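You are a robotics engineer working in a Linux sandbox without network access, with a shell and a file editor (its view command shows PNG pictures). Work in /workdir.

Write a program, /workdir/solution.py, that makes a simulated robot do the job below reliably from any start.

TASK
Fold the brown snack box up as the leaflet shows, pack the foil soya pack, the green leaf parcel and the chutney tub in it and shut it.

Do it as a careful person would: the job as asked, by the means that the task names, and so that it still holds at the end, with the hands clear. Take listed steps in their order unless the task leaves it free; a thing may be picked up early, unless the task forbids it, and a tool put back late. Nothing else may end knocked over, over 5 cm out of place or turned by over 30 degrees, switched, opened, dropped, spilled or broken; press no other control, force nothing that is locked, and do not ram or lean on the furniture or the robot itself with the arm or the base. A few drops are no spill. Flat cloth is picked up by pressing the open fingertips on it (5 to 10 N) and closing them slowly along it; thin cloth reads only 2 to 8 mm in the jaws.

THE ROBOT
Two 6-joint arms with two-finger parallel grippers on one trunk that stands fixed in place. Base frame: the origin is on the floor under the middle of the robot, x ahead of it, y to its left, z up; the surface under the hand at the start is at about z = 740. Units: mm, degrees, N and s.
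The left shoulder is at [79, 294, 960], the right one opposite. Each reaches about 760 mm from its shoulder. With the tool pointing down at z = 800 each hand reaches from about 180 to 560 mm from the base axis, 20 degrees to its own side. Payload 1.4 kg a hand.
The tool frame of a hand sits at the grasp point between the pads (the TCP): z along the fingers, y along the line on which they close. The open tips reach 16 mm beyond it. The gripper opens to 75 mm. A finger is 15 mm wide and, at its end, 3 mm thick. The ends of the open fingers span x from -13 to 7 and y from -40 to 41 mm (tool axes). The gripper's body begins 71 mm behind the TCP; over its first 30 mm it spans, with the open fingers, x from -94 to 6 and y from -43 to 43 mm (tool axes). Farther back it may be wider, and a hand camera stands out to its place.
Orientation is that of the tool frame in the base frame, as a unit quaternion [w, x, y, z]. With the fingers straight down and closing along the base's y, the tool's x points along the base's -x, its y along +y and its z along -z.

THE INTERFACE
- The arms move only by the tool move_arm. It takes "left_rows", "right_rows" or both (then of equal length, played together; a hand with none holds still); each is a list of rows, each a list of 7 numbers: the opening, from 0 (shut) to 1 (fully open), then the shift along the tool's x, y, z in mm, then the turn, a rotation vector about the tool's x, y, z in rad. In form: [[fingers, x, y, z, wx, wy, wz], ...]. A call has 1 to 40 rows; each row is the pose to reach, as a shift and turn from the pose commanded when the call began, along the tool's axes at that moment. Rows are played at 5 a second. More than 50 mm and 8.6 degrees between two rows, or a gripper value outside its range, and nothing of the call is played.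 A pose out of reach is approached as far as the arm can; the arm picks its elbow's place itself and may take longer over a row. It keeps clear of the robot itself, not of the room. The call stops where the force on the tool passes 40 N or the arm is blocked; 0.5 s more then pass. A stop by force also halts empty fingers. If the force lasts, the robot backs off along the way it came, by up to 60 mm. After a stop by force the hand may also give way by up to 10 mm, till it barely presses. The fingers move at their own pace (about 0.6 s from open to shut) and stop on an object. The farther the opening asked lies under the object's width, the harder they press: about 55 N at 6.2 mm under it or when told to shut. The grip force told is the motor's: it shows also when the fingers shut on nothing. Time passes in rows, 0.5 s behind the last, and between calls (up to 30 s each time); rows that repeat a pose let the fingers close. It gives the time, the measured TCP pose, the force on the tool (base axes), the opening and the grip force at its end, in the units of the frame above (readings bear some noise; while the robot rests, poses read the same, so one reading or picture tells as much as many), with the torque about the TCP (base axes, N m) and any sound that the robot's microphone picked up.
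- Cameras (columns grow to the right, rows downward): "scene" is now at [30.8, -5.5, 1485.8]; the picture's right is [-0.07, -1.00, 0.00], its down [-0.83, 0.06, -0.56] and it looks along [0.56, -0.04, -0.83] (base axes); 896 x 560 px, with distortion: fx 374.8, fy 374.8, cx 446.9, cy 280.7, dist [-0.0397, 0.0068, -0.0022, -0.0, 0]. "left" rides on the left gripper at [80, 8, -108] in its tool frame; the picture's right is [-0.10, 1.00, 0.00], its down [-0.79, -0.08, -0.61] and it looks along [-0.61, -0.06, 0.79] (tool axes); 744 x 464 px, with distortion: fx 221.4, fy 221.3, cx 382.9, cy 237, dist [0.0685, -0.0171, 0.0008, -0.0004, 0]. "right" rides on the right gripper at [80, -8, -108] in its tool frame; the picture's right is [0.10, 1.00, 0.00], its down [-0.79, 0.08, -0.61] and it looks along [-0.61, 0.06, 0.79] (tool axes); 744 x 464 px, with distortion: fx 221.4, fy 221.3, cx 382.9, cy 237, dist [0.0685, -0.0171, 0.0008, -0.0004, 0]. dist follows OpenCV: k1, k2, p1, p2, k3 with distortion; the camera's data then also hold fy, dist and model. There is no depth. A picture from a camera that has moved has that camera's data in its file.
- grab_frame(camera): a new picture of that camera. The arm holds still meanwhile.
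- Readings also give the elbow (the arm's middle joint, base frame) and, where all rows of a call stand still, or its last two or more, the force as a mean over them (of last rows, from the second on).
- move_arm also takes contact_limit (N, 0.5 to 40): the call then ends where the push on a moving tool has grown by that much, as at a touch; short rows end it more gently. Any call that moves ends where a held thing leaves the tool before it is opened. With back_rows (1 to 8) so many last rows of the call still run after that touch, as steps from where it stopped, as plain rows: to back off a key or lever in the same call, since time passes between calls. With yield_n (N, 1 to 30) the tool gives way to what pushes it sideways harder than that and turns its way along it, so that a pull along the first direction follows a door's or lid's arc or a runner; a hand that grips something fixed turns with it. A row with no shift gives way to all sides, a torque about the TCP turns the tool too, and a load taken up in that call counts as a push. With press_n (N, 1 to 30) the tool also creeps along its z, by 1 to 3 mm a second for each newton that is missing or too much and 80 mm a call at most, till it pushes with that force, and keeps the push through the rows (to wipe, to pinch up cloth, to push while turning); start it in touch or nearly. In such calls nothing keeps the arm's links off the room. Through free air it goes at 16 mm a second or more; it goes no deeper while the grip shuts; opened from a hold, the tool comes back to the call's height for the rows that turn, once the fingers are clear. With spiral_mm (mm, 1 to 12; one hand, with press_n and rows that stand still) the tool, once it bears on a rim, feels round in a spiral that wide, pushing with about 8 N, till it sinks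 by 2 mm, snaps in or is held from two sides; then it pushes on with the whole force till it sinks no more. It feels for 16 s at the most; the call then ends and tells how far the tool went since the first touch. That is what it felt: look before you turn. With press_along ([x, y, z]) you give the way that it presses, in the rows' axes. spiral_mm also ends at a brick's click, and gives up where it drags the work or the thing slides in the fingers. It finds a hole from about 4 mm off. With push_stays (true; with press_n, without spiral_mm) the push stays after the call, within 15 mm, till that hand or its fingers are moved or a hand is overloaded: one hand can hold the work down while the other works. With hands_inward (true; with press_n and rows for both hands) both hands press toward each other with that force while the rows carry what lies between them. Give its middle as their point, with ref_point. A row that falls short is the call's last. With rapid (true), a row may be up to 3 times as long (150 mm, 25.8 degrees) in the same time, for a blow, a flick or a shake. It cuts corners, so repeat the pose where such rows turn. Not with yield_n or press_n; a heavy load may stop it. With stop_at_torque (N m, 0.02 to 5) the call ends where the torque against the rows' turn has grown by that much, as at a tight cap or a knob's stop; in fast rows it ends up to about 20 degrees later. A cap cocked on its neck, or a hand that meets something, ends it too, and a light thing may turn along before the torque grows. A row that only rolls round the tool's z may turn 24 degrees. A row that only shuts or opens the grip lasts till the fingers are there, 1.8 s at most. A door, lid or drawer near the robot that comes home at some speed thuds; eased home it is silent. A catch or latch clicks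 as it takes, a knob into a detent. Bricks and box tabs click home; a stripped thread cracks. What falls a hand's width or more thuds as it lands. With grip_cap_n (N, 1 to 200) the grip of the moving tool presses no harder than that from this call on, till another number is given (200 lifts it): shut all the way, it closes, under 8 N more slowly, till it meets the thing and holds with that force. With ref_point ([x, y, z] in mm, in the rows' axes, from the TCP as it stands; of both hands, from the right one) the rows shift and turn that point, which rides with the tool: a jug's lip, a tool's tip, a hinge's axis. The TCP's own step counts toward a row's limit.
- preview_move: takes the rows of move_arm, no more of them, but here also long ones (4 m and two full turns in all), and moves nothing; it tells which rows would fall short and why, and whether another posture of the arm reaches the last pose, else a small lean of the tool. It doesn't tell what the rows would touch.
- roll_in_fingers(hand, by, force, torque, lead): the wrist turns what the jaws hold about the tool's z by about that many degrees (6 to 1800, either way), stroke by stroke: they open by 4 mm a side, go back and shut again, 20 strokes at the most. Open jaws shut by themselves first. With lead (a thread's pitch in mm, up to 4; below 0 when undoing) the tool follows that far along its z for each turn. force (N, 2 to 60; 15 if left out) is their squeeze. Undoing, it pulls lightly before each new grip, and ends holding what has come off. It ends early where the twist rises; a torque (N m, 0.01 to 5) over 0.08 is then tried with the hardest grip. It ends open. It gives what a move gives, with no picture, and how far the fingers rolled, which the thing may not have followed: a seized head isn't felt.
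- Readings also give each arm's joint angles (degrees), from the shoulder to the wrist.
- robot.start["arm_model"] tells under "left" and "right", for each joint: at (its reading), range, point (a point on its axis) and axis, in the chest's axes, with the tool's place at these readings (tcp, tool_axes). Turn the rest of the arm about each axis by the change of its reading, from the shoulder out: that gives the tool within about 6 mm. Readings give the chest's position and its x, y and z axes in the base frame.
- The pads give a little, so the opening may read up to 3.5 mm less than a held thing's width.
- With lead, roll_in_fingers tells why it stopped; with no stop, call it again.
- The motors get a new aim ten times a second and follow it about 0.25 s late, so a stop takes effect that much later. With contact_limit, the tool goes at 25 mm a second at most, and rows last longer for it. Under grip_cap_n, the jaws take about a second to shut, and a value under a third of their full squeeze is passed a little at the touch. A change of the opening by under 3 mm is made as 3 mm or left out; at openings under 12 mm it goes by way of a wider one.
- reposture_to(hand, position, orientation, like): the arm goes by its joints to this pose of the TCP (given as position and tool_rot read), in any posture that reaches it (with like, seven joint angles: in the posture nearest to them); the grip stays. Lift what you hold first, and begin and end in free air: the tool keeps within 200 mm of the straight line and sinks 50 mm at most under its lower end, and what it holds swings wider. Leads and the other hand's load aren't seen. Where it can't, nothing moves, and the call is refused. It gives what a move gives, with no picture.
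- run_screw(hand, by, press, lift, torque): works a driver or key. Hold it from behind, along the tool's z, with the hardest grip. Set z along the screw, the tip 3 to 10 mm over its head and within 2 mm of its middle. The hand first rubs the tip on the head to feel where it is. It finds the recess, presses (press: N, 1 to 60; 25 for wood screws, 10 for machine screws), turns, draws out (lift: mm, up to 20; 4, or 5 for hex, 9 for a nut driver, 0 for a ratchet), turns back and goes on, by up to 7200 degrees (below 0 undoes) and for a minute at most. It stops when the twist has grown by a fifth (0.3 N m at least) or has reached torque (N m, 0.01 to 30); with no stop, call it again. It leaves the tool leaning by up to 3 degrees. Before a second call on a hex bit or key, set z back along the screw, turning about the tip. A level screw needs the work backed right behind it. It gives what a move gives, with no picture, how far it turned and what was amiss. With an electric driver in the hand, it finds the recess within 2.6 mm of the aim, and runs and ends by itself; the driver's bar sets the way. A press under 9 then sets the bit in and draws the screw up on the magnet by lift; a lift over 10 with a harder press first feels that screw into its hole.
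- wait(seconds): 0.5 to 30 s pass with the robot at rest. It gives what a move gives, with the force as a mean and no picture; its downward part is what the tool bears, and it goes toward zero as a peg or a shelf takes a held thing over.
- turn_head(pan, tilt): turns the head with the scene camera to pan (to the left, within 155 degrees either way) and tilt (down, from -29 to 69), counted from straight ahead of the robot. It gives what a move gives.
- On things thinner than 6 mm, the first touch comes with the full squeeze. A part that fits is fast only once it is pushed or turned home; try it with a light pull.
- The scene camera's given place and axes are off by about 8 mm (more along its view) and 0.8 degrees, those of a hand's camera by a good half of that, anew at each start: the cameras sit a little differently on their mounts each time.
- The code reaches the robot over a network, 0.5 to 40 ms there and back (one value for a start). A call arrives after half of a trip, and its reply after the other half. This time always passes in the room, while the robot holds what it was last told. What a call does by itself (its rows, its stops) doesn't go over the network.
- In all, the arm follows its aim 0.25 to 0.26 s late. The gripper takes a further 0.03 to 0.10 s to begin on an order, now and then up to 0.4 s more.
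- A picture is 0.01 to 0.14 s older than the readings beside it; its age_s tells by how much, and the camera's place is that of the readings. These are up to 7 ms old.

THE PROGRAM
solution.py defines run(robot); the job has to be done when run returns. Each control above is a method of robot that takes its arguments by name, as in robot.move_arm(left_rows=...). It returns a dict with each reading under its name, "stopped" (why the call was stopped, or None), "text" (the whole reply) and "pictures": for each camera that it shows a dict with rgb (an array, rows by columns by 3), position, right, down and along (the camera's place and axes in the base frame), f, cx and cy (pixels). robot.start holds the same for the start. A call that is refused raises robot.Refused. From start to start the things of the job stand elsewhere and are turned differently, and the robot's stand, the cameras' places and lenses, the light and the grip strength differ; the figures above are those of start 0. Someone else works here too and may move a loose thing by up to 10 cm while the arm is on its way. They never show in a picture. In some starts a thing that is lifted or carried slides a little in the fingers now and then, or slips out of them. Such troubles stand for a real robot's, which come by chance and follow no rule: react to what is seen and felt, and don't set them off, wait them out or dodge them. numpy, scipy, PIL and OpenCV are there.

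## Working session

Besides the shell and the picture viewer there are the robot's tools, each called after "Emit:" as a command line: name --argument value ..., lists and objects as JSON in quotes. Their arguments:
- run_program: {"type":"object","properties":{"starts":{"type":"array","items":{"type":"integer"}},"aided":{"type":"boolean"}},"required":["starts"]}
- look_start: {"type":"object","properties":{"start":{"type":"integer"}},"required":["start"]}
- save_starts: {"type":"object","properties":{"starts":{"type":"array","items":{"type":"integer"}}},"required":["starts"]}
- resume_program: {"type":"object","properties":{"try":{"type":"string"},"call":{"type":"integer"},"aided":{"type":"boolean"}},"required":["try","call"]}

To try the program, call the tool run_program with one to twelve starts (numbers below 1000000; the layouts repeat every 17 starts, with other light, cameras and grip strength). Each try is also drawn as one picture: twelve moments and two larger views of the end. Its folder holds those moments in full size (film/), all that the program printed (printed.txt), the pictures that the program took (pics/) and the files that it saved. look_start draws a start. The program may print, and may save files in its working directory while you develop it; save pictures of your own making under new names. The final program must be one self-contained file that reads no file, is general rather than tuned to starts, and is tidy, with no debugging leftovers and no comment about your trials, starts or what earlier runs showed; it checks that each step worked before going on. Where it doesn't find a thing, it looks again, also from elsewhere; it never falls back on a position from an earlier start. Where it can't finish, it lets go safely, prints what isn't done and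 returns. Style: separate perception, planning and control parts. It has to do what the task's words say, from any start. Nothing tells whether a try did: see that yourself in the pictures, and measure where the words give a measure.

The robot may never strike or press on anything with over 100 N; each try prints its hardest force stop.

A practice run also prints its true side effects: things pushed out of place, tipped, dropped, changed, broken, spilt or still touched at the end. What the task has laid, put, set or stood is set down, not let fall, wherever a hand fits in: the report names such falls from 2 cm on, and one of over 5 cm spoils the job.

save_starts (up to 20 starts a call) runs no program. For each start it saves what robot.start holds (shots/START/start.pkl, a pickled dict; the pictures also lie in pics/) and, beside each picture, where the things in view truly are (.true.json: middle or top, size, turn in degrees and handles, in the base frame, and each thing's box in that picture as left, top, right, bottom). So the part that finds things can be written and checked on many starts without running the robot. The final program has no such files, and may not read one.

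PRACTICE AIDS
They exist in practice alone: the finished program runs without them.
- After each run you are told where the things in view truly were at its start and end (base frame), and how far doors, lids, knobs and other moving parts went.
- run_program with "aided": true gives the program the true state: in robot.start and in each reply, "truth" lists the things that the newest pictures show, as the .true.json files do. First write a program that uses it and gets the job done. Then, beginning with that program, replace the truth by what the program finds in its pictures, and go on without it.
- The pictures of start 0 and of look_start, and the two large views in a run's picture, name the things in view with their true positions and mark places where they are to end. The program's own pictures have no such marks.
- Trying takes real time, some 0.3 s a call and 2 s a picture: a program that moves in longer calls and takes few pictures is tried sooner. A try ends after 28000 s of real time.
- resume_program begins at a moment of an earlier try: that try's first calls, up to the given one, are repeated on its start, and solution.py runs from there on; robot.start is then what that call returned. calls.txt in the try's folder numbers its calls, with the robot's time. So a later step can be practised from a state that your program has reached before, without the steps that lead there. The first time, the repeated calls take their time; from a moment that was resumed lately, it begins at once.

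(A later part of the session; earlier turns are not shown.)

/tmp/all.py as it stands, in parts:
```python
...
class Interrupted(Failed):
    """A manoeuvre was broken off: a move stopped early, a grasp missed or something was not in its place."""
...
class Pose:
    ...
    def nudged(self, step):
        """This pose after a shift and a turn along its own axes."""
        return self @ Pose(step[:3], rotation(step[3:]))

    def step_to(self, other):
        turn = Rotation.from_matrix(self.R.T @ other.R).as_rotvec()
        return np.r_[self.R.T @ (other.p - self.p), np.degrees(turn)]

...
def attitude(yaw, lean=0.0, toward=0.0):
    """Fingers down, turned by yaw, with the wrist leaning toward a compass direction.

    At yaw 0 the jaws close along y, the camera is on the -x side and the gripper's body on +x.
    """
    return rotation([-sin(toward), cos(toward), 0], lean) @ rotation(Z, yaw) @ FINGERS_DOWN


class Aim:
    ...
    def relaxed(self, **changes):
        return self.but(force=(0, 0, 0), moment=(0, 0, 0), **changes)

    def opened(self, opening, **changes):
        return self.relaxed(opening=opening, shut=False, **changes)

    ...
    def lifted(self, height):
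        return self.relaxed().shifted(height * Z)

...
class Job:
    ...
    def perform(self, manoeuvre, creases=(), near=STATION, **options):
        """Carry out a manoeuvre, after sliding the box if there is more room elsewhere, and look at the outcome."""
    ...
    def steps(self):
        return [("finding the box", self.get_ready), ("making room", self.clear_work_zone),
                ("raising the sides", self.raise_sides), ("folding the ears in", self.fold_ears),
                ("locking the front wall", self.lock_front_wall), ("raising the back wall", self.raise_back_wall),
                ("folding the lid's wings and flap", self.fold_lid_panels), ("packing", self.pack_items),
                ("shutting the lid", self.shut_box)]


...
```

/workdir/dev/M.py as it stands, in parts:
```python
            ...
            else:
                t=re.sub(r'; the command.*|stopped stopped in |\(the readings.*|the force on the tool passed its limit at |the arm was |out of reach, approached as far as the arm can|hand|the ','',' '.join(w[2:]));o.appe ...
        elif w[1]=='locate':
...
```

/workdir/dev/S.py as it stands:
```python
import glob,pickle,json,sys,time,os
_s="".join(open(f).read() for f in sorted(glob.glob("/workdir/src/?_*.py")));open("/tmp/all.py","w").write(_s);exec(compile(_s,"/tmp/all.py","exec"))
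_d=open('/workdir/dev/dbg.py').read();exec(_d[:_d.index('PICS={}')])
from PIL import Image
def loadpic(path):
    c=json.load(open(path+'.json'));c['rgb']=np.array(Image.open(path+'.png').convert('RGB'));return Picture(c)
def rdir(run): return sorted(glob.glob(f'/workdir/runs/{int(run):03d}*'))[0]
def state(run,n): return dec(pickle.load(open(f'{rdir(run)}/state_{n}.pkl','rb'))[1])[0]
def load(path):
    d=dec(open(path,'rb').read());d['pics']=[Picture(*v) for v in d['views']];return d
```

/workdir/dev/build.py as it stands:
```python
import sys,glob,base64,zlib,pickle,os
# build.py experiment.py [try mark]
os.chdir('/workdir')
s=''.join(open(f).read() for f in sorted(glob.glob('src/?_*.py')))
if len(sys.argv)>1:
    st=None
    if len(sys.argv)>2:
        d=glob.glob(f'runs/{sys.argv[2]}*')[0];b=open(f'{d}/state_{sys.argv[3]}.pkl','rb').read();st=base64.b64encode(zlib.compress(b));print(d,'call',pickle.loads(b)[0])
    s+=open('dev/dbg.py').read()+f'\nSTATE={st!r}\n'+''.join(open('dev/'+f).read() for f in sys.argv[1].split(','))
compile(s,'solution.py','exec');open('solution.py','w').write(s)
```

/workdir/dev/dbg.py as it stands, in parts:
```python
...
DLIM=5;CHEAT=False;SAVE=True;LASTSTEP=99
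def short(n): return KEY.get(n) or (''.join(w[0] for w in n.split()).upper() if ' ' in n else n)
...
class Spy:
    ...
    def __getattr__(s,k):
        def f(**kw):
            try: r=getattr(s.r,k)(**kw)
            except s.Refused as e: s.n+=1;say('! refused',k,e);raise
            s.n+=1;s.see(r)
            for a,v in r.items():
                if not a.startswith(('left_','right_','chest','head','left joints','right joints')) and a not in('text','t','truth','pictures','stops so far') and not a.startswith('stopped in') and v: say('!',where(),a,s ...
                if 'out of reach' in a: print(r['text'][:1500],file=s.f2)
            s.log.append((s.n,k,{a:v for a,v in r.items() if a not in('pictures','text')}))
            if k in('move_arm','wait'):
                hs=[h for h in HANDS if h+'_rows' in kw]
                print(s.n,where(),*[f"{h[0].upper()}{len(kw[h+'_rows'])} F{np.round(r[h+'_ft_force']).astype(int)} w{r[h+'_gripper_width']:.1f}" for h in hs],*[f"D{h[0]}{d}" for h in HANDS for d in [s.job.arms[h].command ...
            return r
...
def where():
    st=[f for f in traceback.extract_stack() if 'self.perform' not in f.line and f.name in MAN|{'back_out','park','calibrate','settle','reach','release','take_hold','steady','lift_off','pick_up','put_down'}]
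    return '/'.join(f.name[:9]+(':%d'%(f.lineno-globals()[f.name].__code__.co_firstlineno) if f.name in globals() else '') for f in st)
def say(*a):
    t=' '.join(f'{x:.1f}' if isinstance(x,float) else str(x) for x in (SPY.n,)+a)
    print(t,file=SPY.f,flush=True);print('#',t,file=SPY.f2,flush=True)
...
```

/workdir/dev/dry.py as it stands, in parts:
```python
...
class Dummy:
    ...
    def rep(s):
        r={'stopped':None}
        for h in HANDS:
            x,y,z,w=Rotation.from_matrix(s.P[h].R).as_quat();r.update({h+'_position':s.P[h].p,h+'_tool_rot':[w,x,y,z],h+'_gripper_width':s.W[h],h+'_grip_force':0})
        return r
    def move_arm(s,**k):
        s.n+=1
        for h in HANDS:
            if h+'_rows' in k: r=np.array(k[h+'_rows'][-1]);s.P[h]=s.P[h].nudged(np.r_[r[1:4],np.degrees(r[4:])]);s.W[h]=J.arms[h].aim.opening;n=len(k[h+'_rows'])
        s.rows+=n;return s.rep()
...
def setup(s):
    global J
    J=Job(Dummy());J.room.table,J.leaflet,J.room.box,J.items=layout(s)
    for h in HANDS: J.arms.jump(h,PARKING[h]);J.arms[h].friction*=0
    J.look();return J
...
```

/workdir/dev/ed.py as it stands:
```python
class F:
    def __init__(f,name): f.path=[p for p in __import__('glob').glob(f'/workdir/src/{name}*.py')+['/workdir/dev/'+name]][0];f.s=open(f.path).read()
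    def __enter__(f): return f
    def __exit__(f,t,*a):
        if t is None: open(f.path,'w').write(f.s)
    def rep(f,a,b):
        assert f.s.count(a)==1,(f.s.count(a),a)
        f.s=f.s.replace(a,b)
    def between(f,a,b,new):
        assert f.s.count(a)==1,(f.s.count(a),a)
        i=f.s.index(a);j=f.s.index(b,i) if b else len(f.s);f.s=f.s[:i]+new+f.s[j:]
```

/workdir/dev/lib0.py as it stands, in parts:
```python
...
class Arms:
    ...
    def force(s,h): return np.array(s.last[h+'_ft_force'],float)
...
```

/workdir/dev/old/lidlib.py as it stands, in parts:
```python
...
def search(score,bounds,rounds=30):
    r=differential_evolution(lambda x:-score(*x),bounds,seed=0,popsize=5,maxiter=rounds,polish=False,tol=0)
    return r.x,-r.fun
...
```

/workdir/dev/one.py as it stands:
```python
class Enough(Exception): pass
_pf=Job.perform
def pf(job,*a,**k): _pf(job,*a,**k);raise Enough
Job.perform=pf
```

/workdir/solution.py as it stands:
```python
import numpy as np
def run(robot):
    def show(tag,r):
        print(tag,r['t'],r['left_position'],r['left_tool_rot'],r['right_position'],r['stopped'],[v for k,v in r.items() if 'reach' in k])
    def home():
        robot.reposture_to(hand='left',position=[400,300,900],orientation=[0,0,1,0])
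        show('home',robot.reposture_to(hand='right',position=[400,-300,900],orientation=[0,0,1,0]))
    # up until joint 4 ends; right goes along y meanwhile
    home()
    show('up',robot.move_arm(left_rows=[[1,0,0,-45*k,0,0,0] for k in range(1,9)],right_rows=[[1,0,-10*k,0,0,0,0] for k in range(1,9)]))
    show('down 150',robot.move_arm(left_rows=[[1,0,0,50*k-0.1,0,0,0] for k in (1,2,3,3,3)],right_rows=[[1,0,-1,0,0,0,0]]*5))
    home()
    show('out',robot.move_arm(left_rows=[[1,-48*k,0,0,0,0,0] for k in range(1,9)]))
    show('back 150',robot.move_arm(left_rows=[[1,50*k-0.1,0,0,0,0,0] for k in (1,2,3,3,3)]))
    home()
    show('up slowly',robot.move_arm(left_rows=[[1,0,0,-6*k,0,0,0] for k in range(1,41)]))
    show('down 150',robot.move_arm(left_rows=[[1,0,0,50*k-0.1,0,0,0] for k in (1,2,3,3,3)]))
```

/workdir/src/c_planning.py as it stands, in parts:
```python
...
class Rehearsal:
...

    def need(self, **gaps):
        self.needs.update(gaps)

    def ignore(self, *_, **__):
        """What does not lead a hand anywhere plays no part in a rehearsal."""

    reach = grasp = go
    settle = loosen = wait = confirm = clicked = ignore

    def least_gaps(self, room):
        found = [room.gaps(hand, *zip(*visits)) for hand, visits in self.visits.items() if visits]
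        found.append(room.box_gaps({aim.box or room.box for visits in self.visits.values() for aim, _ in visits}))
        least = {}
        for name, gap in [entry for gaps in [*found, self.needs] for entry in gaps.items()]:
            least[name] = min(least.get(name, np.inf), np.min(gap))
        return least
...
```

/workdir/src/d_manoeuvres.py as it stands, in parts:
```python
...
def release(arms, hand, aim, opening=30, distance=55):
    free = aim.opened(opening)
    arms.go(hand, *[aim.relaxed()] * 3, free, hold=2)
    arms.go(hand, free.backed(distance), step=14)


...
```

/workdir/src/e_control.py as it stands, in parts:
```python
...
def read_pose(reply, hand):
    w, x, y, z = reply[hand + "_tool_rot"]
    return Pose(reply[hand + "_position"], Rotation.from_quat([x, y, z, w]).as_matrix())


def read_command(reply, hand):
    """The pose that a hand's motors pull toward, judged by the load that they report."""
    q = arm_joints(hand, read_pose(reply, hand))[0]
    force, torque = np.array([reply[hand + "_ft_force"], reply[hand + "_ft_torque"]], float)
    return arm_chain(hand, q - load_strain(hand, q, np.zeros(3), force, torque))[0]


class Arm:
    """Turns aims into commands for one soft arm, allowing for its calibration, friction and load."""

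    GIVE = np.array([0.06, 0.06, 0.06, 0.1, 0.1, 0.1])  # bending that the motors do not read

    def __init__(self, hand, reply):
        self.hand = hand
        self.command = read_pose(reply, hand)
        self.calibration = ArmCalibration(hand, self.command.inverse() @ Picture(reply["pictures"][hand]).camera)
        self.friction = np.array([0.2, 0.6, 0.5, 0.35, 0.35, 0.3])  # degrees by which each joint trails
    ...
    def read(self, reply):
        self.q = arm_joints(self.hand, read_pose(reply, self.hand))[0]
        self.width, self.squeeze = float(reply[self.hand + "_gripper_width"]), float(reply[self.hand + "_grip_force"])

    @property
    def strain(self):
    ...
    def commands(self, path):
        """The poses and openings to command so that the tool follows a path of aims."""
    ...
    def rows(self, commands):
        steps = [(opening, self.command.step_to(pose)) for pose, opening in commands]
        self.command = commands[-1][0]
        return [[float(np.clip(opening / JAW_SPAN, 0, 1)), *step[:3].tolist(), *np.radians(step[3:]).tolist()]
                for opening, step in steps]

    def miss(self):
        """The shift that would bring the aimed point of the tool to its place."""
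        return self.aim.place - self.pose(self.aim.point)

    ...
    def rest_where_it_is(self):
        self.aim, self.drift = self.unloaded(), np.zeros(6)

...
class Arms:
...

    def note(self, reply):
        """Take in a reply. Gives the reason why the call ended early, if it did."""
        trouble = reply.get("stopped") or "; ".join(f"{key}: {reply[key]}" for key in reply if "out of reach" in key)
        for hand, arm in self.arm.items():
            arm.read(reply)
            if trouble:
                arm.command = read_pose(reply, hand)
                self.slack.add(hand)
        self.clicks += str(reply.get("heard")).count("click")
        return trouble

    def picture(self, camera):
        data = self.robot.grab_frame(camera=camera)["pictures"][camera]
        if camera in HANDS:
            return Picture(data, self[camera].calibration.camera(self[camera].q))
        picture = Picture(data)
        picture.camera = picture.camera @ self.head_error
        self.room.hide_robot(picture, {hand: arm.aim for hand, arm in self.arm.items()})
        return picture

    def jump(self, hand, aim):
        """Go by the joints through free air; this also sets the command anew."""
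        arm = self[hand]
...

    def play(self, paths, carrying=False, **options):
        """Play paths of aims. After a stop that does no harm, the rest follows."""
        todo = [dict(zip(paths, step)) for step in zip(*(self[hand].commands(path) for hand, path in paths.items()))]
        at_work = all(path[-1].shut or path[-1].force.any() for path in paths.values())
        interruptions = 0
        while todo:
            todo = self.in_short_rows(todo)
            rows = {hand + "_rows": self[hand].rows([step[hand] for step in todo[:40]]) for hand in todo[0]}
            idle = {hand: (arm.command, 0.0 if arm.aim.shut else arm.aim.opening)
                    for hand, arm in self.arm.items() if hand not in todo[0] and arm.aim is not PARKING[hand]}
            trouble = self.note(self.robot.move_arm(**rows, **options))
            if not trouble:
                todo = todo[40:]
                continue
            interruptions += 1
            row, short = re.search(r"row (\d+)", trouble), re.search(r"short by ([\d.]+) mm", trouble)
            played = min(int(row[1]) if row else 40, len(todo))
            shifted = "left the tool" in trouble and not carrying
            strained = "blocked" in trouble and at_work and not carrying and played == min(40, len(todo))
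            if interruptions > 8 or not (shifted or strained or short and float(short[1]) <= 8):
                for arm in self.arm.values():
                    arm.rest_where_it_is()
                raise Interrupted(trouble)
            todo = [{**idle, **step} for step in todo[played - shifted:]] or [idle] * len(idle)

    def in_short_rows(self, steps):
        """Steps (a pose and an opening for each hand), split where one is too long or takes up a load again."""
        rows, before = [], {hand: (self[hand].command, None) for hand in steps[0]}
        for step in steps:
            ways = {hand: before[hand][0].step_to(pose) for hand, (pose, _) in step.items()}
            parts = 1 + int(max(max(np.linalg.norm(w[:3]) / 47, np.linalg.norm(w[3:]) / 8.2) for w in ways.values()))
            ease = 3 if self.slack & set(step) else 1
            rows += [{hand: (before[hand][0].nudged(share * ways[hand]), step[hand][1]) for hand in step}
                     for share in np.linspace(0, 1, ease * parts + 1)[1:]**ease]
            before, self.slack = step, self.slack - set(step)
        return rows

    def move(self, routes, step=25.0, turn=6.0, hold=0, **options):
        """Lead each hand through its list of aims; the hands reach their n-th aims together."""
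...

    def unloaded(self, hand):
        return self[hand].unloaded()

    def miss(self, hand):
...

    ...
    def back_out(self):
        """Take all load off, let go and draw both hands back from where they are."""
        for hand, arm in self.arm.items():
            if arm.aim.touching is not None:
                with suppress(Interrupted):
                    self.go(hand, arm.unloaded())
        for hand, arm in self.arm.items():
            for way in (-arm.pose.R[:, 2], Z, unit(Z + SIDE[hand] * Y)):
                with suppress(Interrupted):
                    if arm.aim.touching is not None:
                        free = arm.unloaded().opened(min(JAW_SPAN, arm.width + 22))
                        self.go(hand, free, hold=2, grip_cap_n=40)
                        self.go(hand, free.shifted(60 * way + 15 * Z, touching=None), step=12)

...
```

```bash
cd /workdir/dev; cat > /tmp/a.py <<'E'
from ed import F
with F('e') as f:
    f.between('def read_command','class Arm:','')
    f.rep('''float(reply[self.hand + "_grip_force"])
''','''float(reply[self.hand + "_grip_force"])
        self.press = float(reply[self.hand + "_ft_force"][2])
''')
    f.between('    def note(self, reply):','    def picture','''    def note(self, reply):
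        """Take in a reply. After a stop, both hands are commanded to where they are."""
        for hand, arm in self.arm.items():
            arm.read(reply)
            if reply.get("stopped"):
                arm.command = read_pose(reply, hand)
                self.slack.add(hand)
        self.clicks += str(reply.get("heard")).count("click")

''')
    f.between('    def play(self','    def in_short_rows','''    def send(self, steps, **options):
        """Play steps in one call. Gives how many were begun, why it was stopped and by how far a hand fell short."""
        poses = {hand: [self[hand].command, *[step[hand][0] for step in steps]] for hand in steps[0]}
        rows = {hand + "_rows": self[hand].rows([step[hand] for step in steps]) for hand in poses}
        reply = self.robot.move_arm(**rows, **options)
        stop, reaches = reply.get("stopped") or "", {key.split()[0]: reply[key] for key in reply if "out of reach" in key}
        begun = int(number_after("row", " ".join([stop, *reaches.values()]), len(steps)))
        begun = min(max(begun, 1), len(steps))
        shortfalls = {hand: number_after("short by", reaches.get(hand, ""), 0) for hand in poses}
        for hand, shortfall in shortfalls.items():
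            back = poses[hand][begun].step_to(poses[hand][begun - 1])
            self[hand].command = poses[hand][begun].nudged(back * min(1, shortfall / (np.linalg.norm(back[:3]) + 1e-9)))
        self.note(reply)
        return begun, stop, max(shortfalls.values())

    def play(self, paths, carrying=False, **options):
        """Play paths of aims. After a stop that does no harm, the loads are taken up again and the rest follows."""
        todo = [dict(zip(paths, step)) for step in zip(*(self[hand].commands(path) for hand, path in paths.items()))]
        at_work = all(path[-1].shut or path[-1].force.any() for path in paths.values())
        interruptions = 0
        while todo:
            todo = self.in_short_rows(todo)
            count = min(len(todo), 40)
            idle = {hand: (arm.command, 0.0 if arm.aim.shut else arm.aim.opening)
                    for hand, arm in self.arm.items() if hand not in todo[0] and arm.aim is not PARKING[hand]}
            begun, stop, shortfall = self.send(todo[:count], **options)
            interruptions += bool(stop) or begun < count
            shifted = "left the tool" in stop and not carrying
            strained = "blocked" in stop and at_work and not carrying and begun == count
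            if interruptions > 8 or shortfall > 8 or stop and not (shifted or strained):
                for arm in self.arm.values():
                    arm.rest_where_it_is()
                raise Interrupted(stop or "a hand does not reach so far")
            todo = todo[begun - shifted:]
            if stop and idle:
                todo = [{**idle, **step} for step in todo] or [idle]

''')
    f.rep('''        self.command = commands[-1][0]
''','')
    f.rep('''class Arm:
''','''def number_after(words, text, otherwise):
    found = re.search(words + r" (\\d+(\\.\\d+)?)", text)
    return float(found[1]) if found else otherwise


class Arm:
''')
    f.rep('''    def unloaded(self, hand):
''','''    def ease(self, hand, aim):
        """Stop pressing: a hand that still pressed would strike the table once its jaws opened."""
        for _ in range(6):
            self.go(hand, aim.relaxed(), hold=2)
            if self[hand].press < 14:
                return
            self[hand].command = self[hand].command.shifted(-4 * Z)  # it lies deeper than was thought

    def unloaded(self, hand):
''')
    f.rep("                    self.go(hand, arm.unloaded())\n","                    self.ease(hand, arm.unloaded())\n")
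with F('d') as f:
    f.rep("    arms.go(hand, *[aim.relaxed()] * 3, free, hold=2)\n","    arms.ease(hand, aim)\n    arms.go(hand, free, hold=2)\n")
with F('c') as f:
    f.rep("settle = loosen = wait","settle = loosen = ease = wait")
with F('dbg.py') as f:
    f.rep(''',*[f"D{h[0]}{d}" for h in HANDS for d in [s.job.arms[h].command.step_to(read_command(r,h))] if np.abs(d*[1,1,1,2,2,2]).max()>DLIM]''','')
    f.rep("                if 'out of reach' in a: print(r['text'][:1500],file=s.f2)\n","")
    f.rep("{'back_out','park',","{'ease','back_out','park',")
E
PYTHONPATH=. python /tmp/a.py; python build.py w.py
python - <<'E'
import glob,re,collections
# largest force readings by place
M=collections.defaultdict(list)
for d in glob.glob('../runs/09[01]*'):
    for l in open(d+'/trace.txt'):
        if l[0]=='#' or not l[0].isdigit(): continue
        w=l.split()
        for m in re.finditer(r'([LR])\d+ F\[(.*?)\]',l):
            f=[int(x) for x in m[2].split()];M[w[1]+m[1]].append((round(sum(x*x for x in f)**.5),d[-2:],w[0]))
for k,v in sorted(M.items(),key=lambda kv:-max(kv[1])[0])[:22]: v.sort();print(k,len(v),'med',v[len(v)//2][0],v[-2:])
for k,v in M.items():
    if 'release' in k and max(v)[0]>9: print(k,sorted(v)[-3:])
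E
```

```text
roll_fron:50R 2 med 37 [(6, '64', '507'), (37, '64', '550')]
pry:21R 105 med 26 [(31, '84', '194'), (33, '54', '120')]
crease_ov:10R 36 med 28 [(31, '53', '142'), (32, '60', '161')]
crease_ov:11R 36 med 27 [(31, '84', '217'), (32, '58', '222')]
pry:21L 42 med 28 [(31, '66', '291'), (32, '53', '190')]
pry:19R 105 med 27 [(30, '72', '241'), (30, '73', '230')]
pry:19L 43 med 27 [(30, '66', '237'), (30, '67', '148')]
crease_ov:10L 15 med 27 [(29, '81', '177'), (30, '66', '335')]
crease_ov:11L 15 med 28 [(29, '66', '336'), (30, '52', '211')]
roll_fron:45R 25 med 22 [(25, '66', '582'), (26, '58', '461')]
roll_fron:48R 50 med 22 [(24, '84', '481'), (25, '66', '583')]
roll_fron:49R 25 med 22 [(24, '66', '585'), (24, '67', '446')]
fold_lid_:680/press_tab:5L 24 med 20 [(23, '73', '632'), (23, '84', '591')]
press_tab:5L 12 med 20 [(21, '81', '842'), (22, '73', '828')]
pry:18R 105 med 18 [(21, '67', '107'), (21, '71', '222')]
pry:18L 43 med 18 [(20, '66', '207'), (21, '66', '301')]
shut_lid:49R 23 med 17 [(18, '84', '821'), (20, '51', '779')]
fold_ear:7/steady:6R 48 med 13 [(18, '84', '307'), (19, '57', '271')]
fold_ear:7/steady:6L 48 med 12 [(16, '73', '440'), (18, '58', '399')]
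shut_lid:35L 23 med 14 [(18, '57', '683'), (18, '72', '800')]
roll_fron:60R 23 med 16 [(17, '72', '477'), (17, '81', '543')]
roll_fron:45L 25 med 9 [(13, '52', '443'), (13, '57', '411')]
```

```bash
cd /workdir/dev; python build.py one.py 091_start64 484 >/dev/null; cat > x.py <<'E'
def experiment(job):
    for a in job.arms.arm.values(): a.press=0
    job.perform(roll_front_wall,["front wall"],WALL_STATION)
    # run out of reach on purpose
    A=job.arms
    try: A.go('left',PARKING['left'].lifted(260),step=30)
    except Interrupted as e: say('INT',e)
    A.go('left',PARKING['left'].lifted(1),hold=2);say('miss',A.miss('left'))
    try: A.go('left',PARKING['left'].lifted(260),step=6)
    except Interrupted as e: say('INT',e)
    A.go('left',PARKING['left'].lifted(1),hold=2);say('miss',A.miss('left'))
E
python build.py x.py 091_start64 522
```

```text
runs/091_start64 call 522
```

Emit:
resume_program --try "091_start64" --call 522 --aided true

```text
start 64: the program ran to its end; ended at 1039 s after 55 calls; force stops 0; side effects: none; picture: runs/094_start64/film.png
truly, at the start (base frame, mm): brown snack box middle [336.0, -7.0, 741.0], turned 178.0 degrees; foil soya pack middle [253.0, 271.0, 750.0], turned -18.0 degrees; brown snack box inside top [336.0, -8.0, 743.0], turned 178.0 degrees; green leaf parcel middle [529.0, 103.0, 750.0], turned 127.0 degrees; chutney tub middle [552.0, -9.0, 750.0], turned -69.0 degrees; brown snack box inner wall middle [341.0, 171.0, 741.0], turned to -0.0 degrees (shut 90.0, open 0.0); brown snack box wall top middle [340.0, 142.0, 741.0], turned to -0.0 degrees (shut 90.0, open 0.0); brown snack box front wall middle [340.0, 112.0, 741.0], turned to -0.0 degrees (shut 90.0, open 0.0); brown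 snack box right side middle [223.0, -3.0, 741.0], turned to 0.0 degrees (shut 90.0, open 0.0); brown snack box right back ear middle [219.0, -120.0, 741.0], turned to 0.0 degrees (shut 90.0, open 0.0); brown snack box back wall middle [332.0, -125.0, 741.0], turned to -0.0 degrees (shut 90.0, open 0.0); brown snack box right front ear middle [227.0, 115.0, 741.0], turned to -0.0 degrees (shut 90.0, open 0.0); brown snack box left front ear middle [452.0, 107.0, 741.0], turned to -0.0 degrees (shut 90.0, open 0.0); brown snack box left side middle [449.0, -10.0, 741.0], turned to 0.0 degrees (shut 90.0, open 0.0); brown snack box left back ear middle [445.0, -128.0, 741.0], turned to 0.0 degrees (shut 90.0, open 0.0); brown snack box right lid wing middle [225.0, -238.0, 741.0], turned to 0.0 degrees (shut 90.0, open 0.0)
truly, at the end (base frame, mm): brown snack box middle [398.0, -67.0, 742.0], turned 154.0 degrees; foil soya pack middle [377.0, 274.0, 750.0], turned -1.0 degrees; brown snack box inside top [398.0, -68.0, 743.0], turned 154.0 degrees; green leaf parcel middle [521.0, 275.0, 750.0], turned 179.0 degrees; chutney tub middle [470.0, 348.0, 750.0], turned -68.0 degrees; brown snack box lid flap middle [247.0, -371.0, 742.0], turned to 0.0 degrees (shut 90.0, open 0.0); brown snack box lid middle [295.0, -274.0, 741.0], turned to 0.0 degrees (shut 90.0, open 0.0); brown snack box left lid wing middle [386.0, -323.0, 742.0], turned to 0.2 degrees (shut 90.0, open 0.0); brown snack box right lid wing middle [202.0, -231.0, 742.0], turned to 0.1 degrees (shut 90.0, open 0.0); brown snack box back wall middle [346.0, -173.0, 741.0], turned to -0.0 degrees (shut 90.0, open 0.0); brown snack box left back ear middle [410.0, -171.0, 768.0], turned to 90.1 degrees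 (shut 90.0, open 0.0); brown snack box right back ear middle [307.0, -120.0, 769.0], turned to 90.6 degrees (shut 90.0, open 0.0); brown snack box left side middle [476.0, -105.0, 768.0], turned to 90.2 degrees (shut 90.0, open 0.0); cup rack middle [265.0, 835.0, 748.0], turned -90.0 degrees
truly, parts that move: brown snack box inner wall turns from 90 (shut) to 0 (open) degrees: -0 at the start, -0 to 100.9 on the way, 99.3 at the end; brown snack box wall top turns from 90 (shut) to 0 (open) degrees: -0 at the start, -0 to 80.2 on the way, 79.8 at the end; brown snack box front wall turns from 90 (shut) to 0 (open) degrees: -0 at the start, -0 to 90.5 on the way, 89.6 at the end; brown snack box right side turns from 90 (shut) to 0 (open) degrees: 0 at the start, 0 to 88.8 on the way, 88.6 at the end; brown snack box right back ear turns from 90 (shut) to 0 (open) degrees: 0 at the start, 0 to 90.6 on the way, 90.6 at the end; brown snack box back wall turns from 90 (shut) to 0 (open) degrees: -0 at the start, -0.1 to -0 on the way, -0 at the end; brown snack box right front ear turns from 90 (shut) to 0 (open) degrees: -0 at the start, -0 to 90.8 on the way, 89.9 at the end; brown snack box left front ear turns from 90 (shut) to 0 (open) degrees: -0 at the start, -0 to 90 on the way, 89.6 at the end
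```

```bash
cd /workdir/dev; cut -c1-230 ../runs/094_start64/trace.txt | sed -E 's/ +/ /g' | tail -42
```

```text
534 roll_fron:40/take_hold:2/reach R15 F[-6 -2 0] w34.6 
535 roll_fron:40/take_hold:2/settle R1 F[-3 -2 -1] w34.6 
536 roll_fron:40/take_hold:2/settle R1 F[-1 -1 1] w34.6 
537 roll_fron:40/take_hold:2/settle R1 F[ 1 -1 1] w34.6 
538 roll_fron:40/take_hold:2/settle R1 F[3 1 1] w34.6 
539 roll_fron:40/take_hold:2/settle R1 F[0 0 0] w34.6 
542 roll_fron:40/take_hold:3 R5 F[-4 -2 0] w34.6 
543 roll_fron:40/take_hold:4/settle R1 F[-3 -2 2] w34.6 
544 roll_fron:40/take_hold:5 R7 F[-2 -1 1] w1.9 
545 roll_fron:43 L3 F[5 1 0] w45.0 
546 roll_fron:44 L1 F[5 2 1] w45.1 R1 F[-2 -3 0] w1.9 
# 547 ! roll_fron:45 heard click, click
547 roll_fron:45 L15 F[0 4 0] w45.1 R15 F[ 0 -2 21] w1.9 @(410,-74,742,-26,t0) WT=80
548 roll_fron:48 L6 F[ 2 -4 10] w45.1 R6 F[ 1 -1 20] w1.9 
549 roll_fron:48 L3 F[1 0 6] w30.1 R3 F[ 0 -1 21] w1.9 
550 roll_fron:49 L5 F[-1 -3 2] w8.5 R5 F[-1 -2 21] w1.9 
551 roll_fron:50 L9 F[ 2 -4 1] w9.9 
552 roll_fron:51/release:2/ease R6 F[-1 -1 2] w1.9 
553 roll_fron:51/release:3 R3 F[-1 0 1] w30.0 
554 roll_fron:51/release:4 R4 F[ 0 0 -2] w30.0 
555 roll_fron:54/reach R1 F[ 3 1 -1] w18.0 
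556 roll_fron:54/reach R7 F[-6 -4 -1] w18.0 
557 roll_fron:55 R2 F[0 0 1] w18.0 
558 roll_fron:56/settle R1 F[ 1 -1 1] w18.0 
559 roll_fron:57 R9 F[-2 -2 5] w18.1 
560 roll_fron:64 R5 F[-2 0 -2] w18.0 
561 roll_fron:65/release:2/ease L4 F[-1 0 2] w9.8 
562 roll_fron:65/release:3 L3 F[ 1 -1 1] w39.8 IW=99
563 roll_fron:65/release:4 L4 F[ 2 -2 -1] w39.8 @(408,-70,741,-25,t0) 
564 park/reach L1 F[ 2 -2 -2] w74.8 
565 park/reach L19 F[ 1 1 -1] w74.8 
567 park/reach R1 F[2 0 0] w75.0 
568 park/reach R17 F[ 2 -2 0] w75.0 
# 572 look (407,-70,-25) FW=89 WT=82 IW=93/99*
573 L12 F[0 1 0] w74.8 
574 L15 F[0 0 1] w74.8 
# 574 miss [-1. -1. -1.8]
575 L40 F[ 0 1 -1] w74.8 
576 L4 F[ 0 1 -1] w74.8 
577 L15 F[0 0 2] w74.8 
# 577 miss [-2.5 -0.7 -2. ]
# 577 end t=1038 cpu=9 @(407,-70,742,-25,t0) RS=89 LS=90 RFE=90 LFE=90 RBE=91 LBE=90 FW=90 WT=80 IW=99 tub(474,345,750,t0) soya(382,270,750,t0) leaf(526,273,750,t0)
```

```bash
cd /workdir/dev; cat > x.py <<'E'
def experiment(job):
    A=job.arms;a=Aim((400,300,884),attitude(0),75);b=Aim((400,-300,884),attitude(0),75)
    A.jump('left',a);A.jump('right',b)
    for step in (30,6):
        try: A.move({'left':[a.lifted(260)],'right':[b.shifted(100*Y)]},step=step)
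        except Interrupted as e: say('INT',e)
        try: A.move({'left':[a],'right':[b]},hold=2)
        except Interrupted as e: say('INT back',e);A.move({'left':[a],'right':[b]},hold=2)
        say('miss',A.miss('left'),A.miss('right'))
E
python build.py x.py
```

```text
(no output)
```

Emit:
run_program --starts '[0]' --aided true

```text
start 0: the program ran to its end; ended at 23 s after 7 calls; force stops 0; side effects: none; picture: runs/095_start0/film.png
truly, at the start (base frame, mm): brown snack box middle [456.0, -72.0, 741.0], turned -165.0 degrees; foil soya pack middle [407.0, 190.0, 750.0], turned 29.0 degrees; brown snack box inside top [456.0, -74.0, 743.0], turned -165.0 degrees; green leaf parcel middle [540.0, 312.0, 750.0], turned 55.0 degrees; chutney tub middle [661.0, 146.0, 750.0], turned -19.0 degrees; brown snack box right side middle [346.0, -102.0, 741.0], turned to 0.0 degrees (shut 90.0, open 0.0); brown snack box right front ear middle [316.0, 11.0, 741.0], turned to -0.0 degrees (shut 90.0, open 0.0); brown snack box right back ear middle [378.0, -215.0, 741.0], turned to 0.0 degrees (shut 90.0, open 0.0); brown snack box front wall middle [425.0, 42.0, 741.0], turned to -0.0 degrees (shut 90.0, open 0.0); brown snack box inner wall middle [409.0, 99.0, 741.0], turned to -0.0 degrees (shut 90.0, open 0.0); brown snack box wall top middle [417.0, 71.0, 741.0], turned to -0.0 degrees (shut 90.0, open 0.0); brown snack box back wall middle [487.0, -186.0, 741.0], turned to -0.0 degrees (shut 90.0, open 0.0); brown snack box left side middle [565.0, -43.0, 741.0], turned to 0.0 degrees (shut 90.0, open 0.0); brown snack box left front ear middle [534.0, 71.0, 741.0], turned to -0.0 degrees (shut 90.0, open 0.0); brown snack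 box right lid wing middle [418.0, -326.0, 741.0], turned to 0.0 degrees (shut 90.0, open 0.0); brown snack box left back ear middle [596.0, -156.0, 741.0], turned to 0.0 degrees (shut 90.0, open 0.0)
truly, at the end (base frame, mm): brown snack box middle [456.0, -72.0, 741.0], turned -165.0 degrees; foil soya pack middle [407.0, 190.0, 750.0], turned 29.0 degrees; brown snack box inside top [456.0, -74.0, 743.0], turned -165.0 degrees; green leaf parcel middle [540.0, 312.0, 750.0], turned 55.0 degrees; chutney tub middle [661.0, 146.0, 750.0], turned -19.0 degrees; brown snack box right lid wing middle [418.0, -326.0, 741.0], turned to 0.0 degrees (shut 90.0, open 0.0); brown snack box right back ear middle [378.0, -215.0, 741.0], turned to 0.0 degrees (shut 90.0, open 0.0); brown snack box lid middle [516.0, -295.0, 741.0], turned to 0.0 degrees (shut 90.0, open 0.0); brown snack box back wall middle [487.0, -186.0, 741.0], turned to -0.0 degrees (shut 90.0, open 0.0); brown snack box lid flap middle [545.0, -400.0, 741.0], turned to 0.0 degrees (shut 90.0, open 0.0); brown snack box right side middle [346.0, -102.0, 741.0], turned to 0.0 degrees (shut 90.0, open 0.0); brown snack box inner wall middle [409.0, 99.0, 741.0], turned to -0.0 degrees (shut 90.0, open 0.0); brown snack box left lid wing middle [617.0, -272.0, 741.0], turned to 0.0 degrees (shut 90.0, open 0.0); brown snack box wall top middle [417.0, 71.0, 741.0], turned to -0.0 degrees (shut 90.0, open 0.0); brown snack box left back ear middle [596.0, -156.0, 741.0], turned to 0.0 degrees (shut 90.0, open 0.0); brown snack box front wall middle [425.0, 42.0, 741.0], turned to -0.0 degrees (shut 90.0, open 0.0)
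truly, parts that move: brown snack box right side turns from 90 (shut) to 0 (open) degrees: 0 at the start, 0 to 0 on the way, 0 at the end; brown snack box right front ear turns from 90 (shut) to 0 (open) degrees: -0 at the start, -0 to -0 on the way, -0 at the end; brown snack box right back ear turns from 90 (shut) to 0 (open) degrees: 0 at the start, 0 to 0 on the way, 0 at the end; brown snack box front wall turns from 90 (shut) to 0 (open) degrees: -0 at the start, -0 to -0 on the way, -0 at the end; brown snack box inner wall turns from 90 (shut) to 0 (open) degrees: -0 at the start, -0 to -0 on the way, -0 at the end; brown snack box wall top turns from 90 (shut) to 0 (open) degrees: -0 at the start, -0 to -0 on the way, -0 at the end; brown snack box back wall turns from 90 (shut) to 0 (open) degrees: -0 at the start, -0 to -0 on the way, -0 at the end; brown snack box left side turns from 90 (shut) to 0 (open) degrees: 0 at the start, 0 to 0 on the way, 0 at the end
```

```bash
cd /workdir/dev; sed -E 's/out of reach, approached as far as the arm can//' ../runs/095_start0/log.txt | cut -c1-200
```

```text
4 miss [-2.2  0.1 -1.5] [-0.3  0.9  0.7]
6 !  stopped stopped in row 4 (left hand): the arm was blocked; the commanded pose is now the measured one
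6 INT stopped in row 4 (left hand): the arm was blocked; the commanded pose is now the measured one
7 miss [  9.7   0.1 -11.8] [ 1.5 -0.7  2.5]
7 end t=22 cpu=0 @(456,-72,741,14,t0) tub(661,146,750,t0) soya(407,190,750,t0) leaf(540,312,750,t0)
```

```bash
cd /workdir/dev; sed -i "s/h+'_grip_force':0}/h+'_grip_force':0,h+'_ft_force':[0,0,0]}/" dry.py; cat > /tmp/a.py <<'E'
import dry
from dry import *
J=setup(12);A=J.arms;R=J.robot;mv=R.move_arm;inject=[]
def fake(**k):
    if not inject: return mv(**k)
    n,short=inject.pop();k={a:[list(r) for r in v[:n]] if 'rows' in a else v for a,v in k.items()}
    r=np.array(k['left_rows'][-1]);p=np.array(k['left_rows'][-2] if n>1 else [0]*7);d=r-p
    k['left_rows'][-1]=list(r-d*min(1,short/(np.linalg.norm(d[1:4])+1e-9)))
    return {**mv(**k),'left hand out of reach, approached as far as the arm can':f"row {n} (row {n}: joint 4 at its end (1 is at the shoulder); short by {short:.1f} mm and 4.0 degrees)"}
R.move_arm=fake
a=Aim((400,300,884),attitude(0),75);b=Aim((400,-300,884),attitude(0),75,(0,0,-20))
def chk(t): print(t,R.n,[A[h].command.step_to(R.P[h]).round(2) for h in HANDS],A.miss('left'))
A.jump('left',a);A.jump('right',b);A.go('right',b)
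inject.append((1,0));A.go('left',a,hold=8);chk('idle right')
inject.append((3,5));A.move({'left':[a.lifted(-90)],'right':[b.shifted(50*Y)]},step=10);chk('both')
inject.append((2,15))
try: A.go('left',a,step=25)
except Interrupted as e: chk(e)
A.go('left',a);chk('back')
E
PYTHONPATH=. python /tmp/a.py; python build.py w.py
```

```text
Traceback (most recent call last):
  File "/tmp/a.py", line 1, in <module>
    import dry
  File "/workdir/dev/dry.py", line 2, in <module>
    from S import *
  File "/workdir/dev/S.py", line 2, in <module>
    _s="".join(open(f).read() for f in sorted(glob.glob("/workdir/src/?_*.py")));open("/tmp/all.py","w").write(_s);exec(compile(_s,"/tmp/all.py","exec"))
                                                                                                                   ~~~~^^^^^^^^^^^^^^^^^^^^^^^^^^^^^^^^^^
  File "/tmp/all.py", line 12, in <module>
    import cv2
ModuleNotFoundError: No module named 'cv2'
```

```bash
cd /workdir/dev; python - < /tmp/a.py
```

```text
idle right 3 [array([0., 0., 0., 0., 0., 0.]), array([ 0.,  0.,  0.,  0., -0.,  0.])] [0. 0. 0.]
both 5 [array([0., 0., 0., 0., 0., 0.]), array([ 0.,  0.,  0., -0., -0.,  0.])] [0. 0. 0.]
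a hand does not reach so far 6 [array([0., 0., 0., 0., 0., 0.]), array([ 0.,  0.,  0., -0., -0.,  0.])] [0. 0. 0.]
back 7 [array([0., 0., 0., 0., 0., 0.]), array([ 0.,  0.,  0., -0., -0.,  0.])] [0. 0. 0.]
```

```bash
cd /workdir/dev; python build.py; cp ../solution.py /workdir/dev/solution_096.py; wc -l ../solution.py; grep -n -E "truth|say\(|open\(" ../solution.py
```

```text
2194 ../solution.py
780:    def shows_front_wall_open(self, box):
1982:        if self.arms.clicked(2) and tracker.shows_front_wall_open(self.room.box):
```

Emit:
run_program --starts '[102,103,104,106,108,109,110,111,113,115,117,119]'

```text
start 102: the program ran to its end; ended at 1708 s after 975 calls; force stops 1, the hardest at 61 N; side effects: none; picture: runs/096_start102/film.png
truly, at the start (base frame, mm): brown snack box middle [456.0, -72.0, 741.0], turned -165.0 degrees; foil soya pack middle [407.0, 190.0, 750.0], turned 29.0 degrees; brown snack box inside top [456.0, -74.0, 743.0], turned -165.0 degrees; green leaf parcel middle [540.0, 312.0, 750.0], turned 55.0 degrees; chutney tub middle [661.0, 146.0, 750.0], turned -19.0 degrees; brown snack box right side middle [347.0, -102.0, 741.0], turned to 0.0 degrees (shut 90.0, open 0.0); brown snack box right front ear middle [316.0, 11.0, 741.0], turned to -0.0 degrees (shut 90.0, open 0.0); brown snack box right back ear middle [378.0, -215.0, 741.0], turned to 0.0 degrees (shut 90.0, open 0.0); brown snack box front wall middle [425.0, 42.0, 741.0], turned to -0.0 degrees (shut 90.0, open 0.0); brown snack box back wall middle [487.0, -186.0, 741.0], turned to -0.0 degrees (shut 90.0, open 0.0); brown snack box wall top middle [417.0, 71.0, 741.0], turned to -0.0 degrees (shut 90.0, open 0.0); brown snack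 box inner wall middle [409.0, 99.0, 741.0], turned to -0.0 degrees (shut 90.0, open 0.0); brown snack box right lid wing middle [418.0, -326.0, 741.0], turned to 0.0 degrees (shut 90.0, open 0.0); brown snack box left side middle [565.0, -42.0, 741.0], turned to 0.0 degrees (shut 90.0, open 0.0); brown snack box lid middle [517.0, -295.0, 741.0], turned to 0.0 degrees (shut 90.0, open 0.0); brown snack box left front ear middle [534.0, 71.0, 741.0], turned to -0.0 degrees (shut 90.0, open 0.0)
truly, at the end (base frame, mm): brown snack box back wall middle [401.0, -132.0, 768.0], turned to 87.7 degrees (shut 90.0, open 0.0); brown snack box wall top middle [400.0, 50.0, 794.0], turned to 90.9 degrees (shut 90.0, open 0.0)
truly, parts that move: brown snack box right side turns from 90 (shut) to 0 (open) degrees: 0 at the start, 0 to 148.6 on the way, 89.4 at the end; brown snack box right front ear turns from 90 (shut) to 0 (open) degrees: -0 at the start, -29.4 to 161.9 on the way, 89.6 at the end; brown snack box right back ear turns from 90 (shut) to 0 (open) degrees: 0 at the start, -29.9 to 162.7 on the way, 89.5 at the end; brown snack box front wall turns from 90 (shut) to 0 (open) degrees: -0 at the start, -0.8 to 90.4 on the way, 89.5 at the end; brown snack box back wall turns from 90 (shut) to 0 (open) degrees: -0 at the start, -2.2 to 90.5 on the way, 87.7 at the end; brown snack box wall top turns from 90 (shut) to 0 (open) degrees: -0 at the start, -0.3 to 96.5 on the way, 90.9 at the end; brown snack box inner wall turns from 90 (shut) to 0 (open) degrees: -0 at the start, -0.1 to 104.1 on the way, 88.4 at the end; brown snack box right lid wing turns from 90 (shut) to 0 (open) degrees: 0 at the start, 0 to 152.6 on the way, 90.6 at the end
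The box is folded, packed and shut.

start 103: the program ran to its end; ended at 1440 s after 779 calls; force stops 0; side effects: none; picture: runs/096_start103/film.png
truly, at the start (base frame, mm): brown snack box middle [335.0, -58.0, 741.0], turned 178.0 degrees; foil soya pack middle [301.0, 226.0, 750.0], turned 67.0 degrees; brown snack box inside top [334.0, -59.0, 743.0], turned 178.0 degrees; green leaf parcel middle [465.0, 278.0, 750.0], turned -94.0 degrees; chutney tub middle [539.0, 15.0, 750.0], turned -43.0 degrees; brown snack box right side middle [221.0, -53.0, 741.0], turned to 0.0 degrees (shut 90.0, open 0.0); brown snack box right front ear middle [227.0, 65.0, 741.0], turned to -0.0 degrees (shut 90.0, open 0.0); brown snack box front wall middle [339.0, 61.0, 741.0], turned to -0.0 degrees (shut 90.0, open 0.0); brown snack box right back ear middle [217.0, -170.0, 741.0], turned to 0.0 degrees (shut 90.0, open 0.0); brown snack box back wall middle [330.0, -176.0, 741.0], turned to -0.0 degrees (shut 90.0, open 0.0); brown snack box wall top middle [341.0, 90.0, 741.0], turned to -0.0 degrees (shut 90.0, open 0.0); brown snack box inner wall middle [342.0, 120.0, 741.0], turned to -0.0 degrees (shut 90.0, open 0.0); brown snack box left side middle [448.0, -62.0, 741.0], turned to 0.0 degrees (shut 90.0, open 0.0); brown snack box left front ear middle [452.0, 55.0, 741.0], turned to -0.0 degrees (shut 90.0, open 0.0); brown snack box left back ear middle [443.0, -180.0, 741.0], turned to 0.0 degrees (shut 90.0, open 0.0); brown snack box right lid wing middle [222.0, -288.0, 741.0], turned to 0.0 degrees (shut 90.0, open 0.0)
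truly, at the end (base frame, mm): brown snack box back wall middle [402.0, -110.0, 768.0], turned to 87.7 degrees (shut 90.0, open 0.0); brown snack box wall top middle [387.0, 71.0, 794.0], turned to 93.0 degrees (shut 90.0, open 0.0); brown snack box front wall middle [386.0, 74.0, 768.0], turned to 89.5 degrees (shut 90.0, open 0.0); brown snack box inner wall middle [387.0, 67.0, 768.0], turned to 86.2 degrees (shut 90.0, open 0.0); brown snack box lid flap middle [387.0, 62.0, 769.0], turned to 86.2 degrees (shut 90.0, open 0.0)
truly, parts that move: brown snack box right side turns from 90 (shut) to 0 (open) degrees: 0 at the start, 0 to 156.5 on the way, 89.6 at the end; brown snack box right front ear turns from 90 (shut) to 0 (open) degrees: -0 at the start, -59.5 to 162.4 on the way, 89.6 at the end; brown snack box front wall turns from 90 (shut) to 0 (open) degrees: -0 at the start, -1 to 90.4 on the way, 89.5 at the end; brown snack box right back ear turns from 90 (shut) to 0 (open) degrees: 0 at the start, -59.8 to 161.8 on the way, 89.5 at the end; brown snack box back wall turns from 90 (shut) to 0 (open) degrees: -0 at the start, -1.4 to 90.5 on the way, 87.7 at the end; brown snack box wall top turns from 90 (shut) to 0 (open) degrees: -0 at the start, -0.2 to 96.7 on the way, 93 at the end; brown snack box inner wall turns from 90 (shut) to 0 (open) degrees: -0 at the start, -0 to 105.1 on the way, 86.2 at the end; brown snack box left side turns from 90 (shut) to 0 (open) degrees: 0 at the start, 0 to 159.3 on the way, 89.6 at the end
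The box is folded, packed and shut.

start 104: the program ran to its end; ended at 1463 s after 781 calls; force stops 0; side effects: none; picture: runs/096_start104/film.png
truly, at the start (base frame, mm): brown snack box middle [430.0, -152.0, 741.0], turned -173.0 degrees; foil soya pack middle [368.0, 249.0, 750.0], turned -119.0 degrees; brown snack box inside top [430.0, -154.0, 743.0], turned -173.0 degrees; green leaf parcel middle [537.0, 201.0, 750.0], turned -10.0 degrees; chutney tub middle [346.0, 126.0, 750.0], turned 49.0 degrees; brown snack box right front ear middle [303.0, -49.0, 741.0], turned to -0.0 degrees (shut 90.0, open 0.0); brown snack box right side middle [317.0, -165.0, 741.0], turned to 0.0 degrees (shut 90.0, open 0.0); brown snack box front wall middle [415.0, -34.0, 741.0], turned to -0.0 degrees (shut 90.0, open 0.0); brown snack box wall top middle [412.0, -5.0, 741.0], turned to -0.0 degrees (shut 90.0, open 0.0); brown snack box inner wall middle [408.0, 24.0, 741.0], turned to -0.0 degrees (shut 90.0, open 0.0); brown snack box left front ear middle [528.0, -21.0, 741.0], turned to -0.0 degrees (shut 90.0, open 0.0); brown snack box right back ear middle [332.0, -282.0, 741.0], turned to 0.0 degrees (shut 90.0, open 0.0); brown snack box left side middle [542.0, -138.0, 741.0], turned to 0.0 degrees (shut 90.0, open 0.0); brown snack box back wall middle [444.0, -269.0, 741.0], turned to -0.0 degrees (shut 90.0, open 0.0); brown snack box left back ear middle [556.0, -255.0, 741.0], turned to 0.0 degrees (shut 90.0, open 0.0); brown snack box right lid wing middle [356.0, -397.0, 741.0], turned to 0.0 degrees (shut 90.0, open 0.0)
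truly, at the end (base frame, mm): brown snack box back wall middle [396.0, -113.0, 768.0], turned to 87.7 degrees (shut 90.0, open 0.0); cup rack middle [365.0, 785.0, 748.0], turned -90.0 degrees; brown snack box wall top middle [388.0, 68.0, 794.0], turned to 93.6 degrees (shut 90.0, open 0.0); brown snack box front wall middle [388.0, 72.0, 768.0], turned to 89.5 degrees (shut 90.0, open 0.0); brown snack box inner wall middle [388.0, 65.0, 768.0], turned to 85.6 degrees (shut 90.0, open 0.0); brown snack box lid flap middle [388.0, 60.0, 770.0], turned to 86.8 degrees (shut 90.0, open 0.0)
truly, parts that move: brown snack box right front ear turns from 90 (shut) to 0 (open) degrees: -0 at the start, -65.7 to 162.5 on the way, 89.6 at the end; brown snack box right side turns from 90 (shut) to 0 (open) degrees: 0 at the start, 0 to 158.5 on the way, 89.7 at the end; brown snack box front wall turns from 90 (shut) to 0 (open) degrees: -0 at the start, -0.6 to 90.4 on the way, 89.5 at the end; brown snack box wall top turns from 90 (shut) to 0 (open) degrees: -0 at the start, -0.2 to 96.3 on the way, 93.6 at the end; brown snack box inner wall turns from 90 (shut) to 0 (open) degrees: -0 at the start, -0 to 111 on the way, 85.6 at the end; brown snack box left front ear turns from 90 (shut) to 0 (open) degrees: -0 at the start, -53.1 to 155 on the way, 89.6 at the end; brown snack box right back ear turns from 90 (shut) to 0 (open) degrees: 0 at the start, -66.1 to 162 on the way, 89.5 at the end; brown snack box left side turns from 90 (shut) to 0 (open) degrees: 0 at the start, 0 to 154.6 on the way, 89.9 at the end
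The box is folded, packed and shut.

start 106: the program ran to its end; ended at 1483 s after 839 calls; force stops 0; side effects: none; picture: runs/096_start106/film.png
truly, at the start (base frame, mm): brown snack box middle [296.0, -70.0, 741.0], turned -179.0 degrees; foil soya pack middle [253.0, 212.0, 750.0], turned 150.0 degrees; brown snack box inside top [296.0, -72.0, 743.0], turned -179.0 degrees; green leaf parcel middle [410.0, 191.0, 750.0], turned -70.0 degrees; chutney tub middle [598.0, 119.0, 750.0], turned -119.0 degrees; brown snack box back wall middle [297.0, -189.0, 741.0], turned to -0.0 degrees (shut 90.0, open 0.0); brown snack box left side middle [409.0, -69.0, 741.0], turned to 0.0 degrees (shut 90.0, open 0.0); brown snack box inner wall middle [293.0, 107.0, 741.0], turned to -0.0 degrees (shut 90.0, open 0.0); brown snack box left back ear middle [410.0, -186.0, 741.0], turned to 0.0 degrees (shut 90.0, open 0.0); brown snack box right side middle [182.0, -72.0, 741.0], turned to 0.0 degrees (shut 90.0, open 0.0); brown snack box wall top middle [294.0, 78.0, 741.0], turned to -0.0 degrees (shut 90.0, open 0.0); brown snack box right back ear middle [184.0, -189.0, 741.0], turned to 0.0 degrees (shut 90.0, open 0.0); brown snack box front wall middle [294.0, 48.0, 741.0], turned to -0.0 degrees (shut 90.0, open 0.0); brown snack box left front ear middle [407.0, 49.0, 741.0], turned to -0.0 degrees (shut 90.0, open 0.0); brown snack box lid middle [299.0, -302.0, 741.0], turned to 0.0 degrees (shut 90.0, open 0.0); brown snack box right front ear middle [181.0, 46.0, 741.0], turned to -0.0 degrees (shut 90.0, open 0.0)
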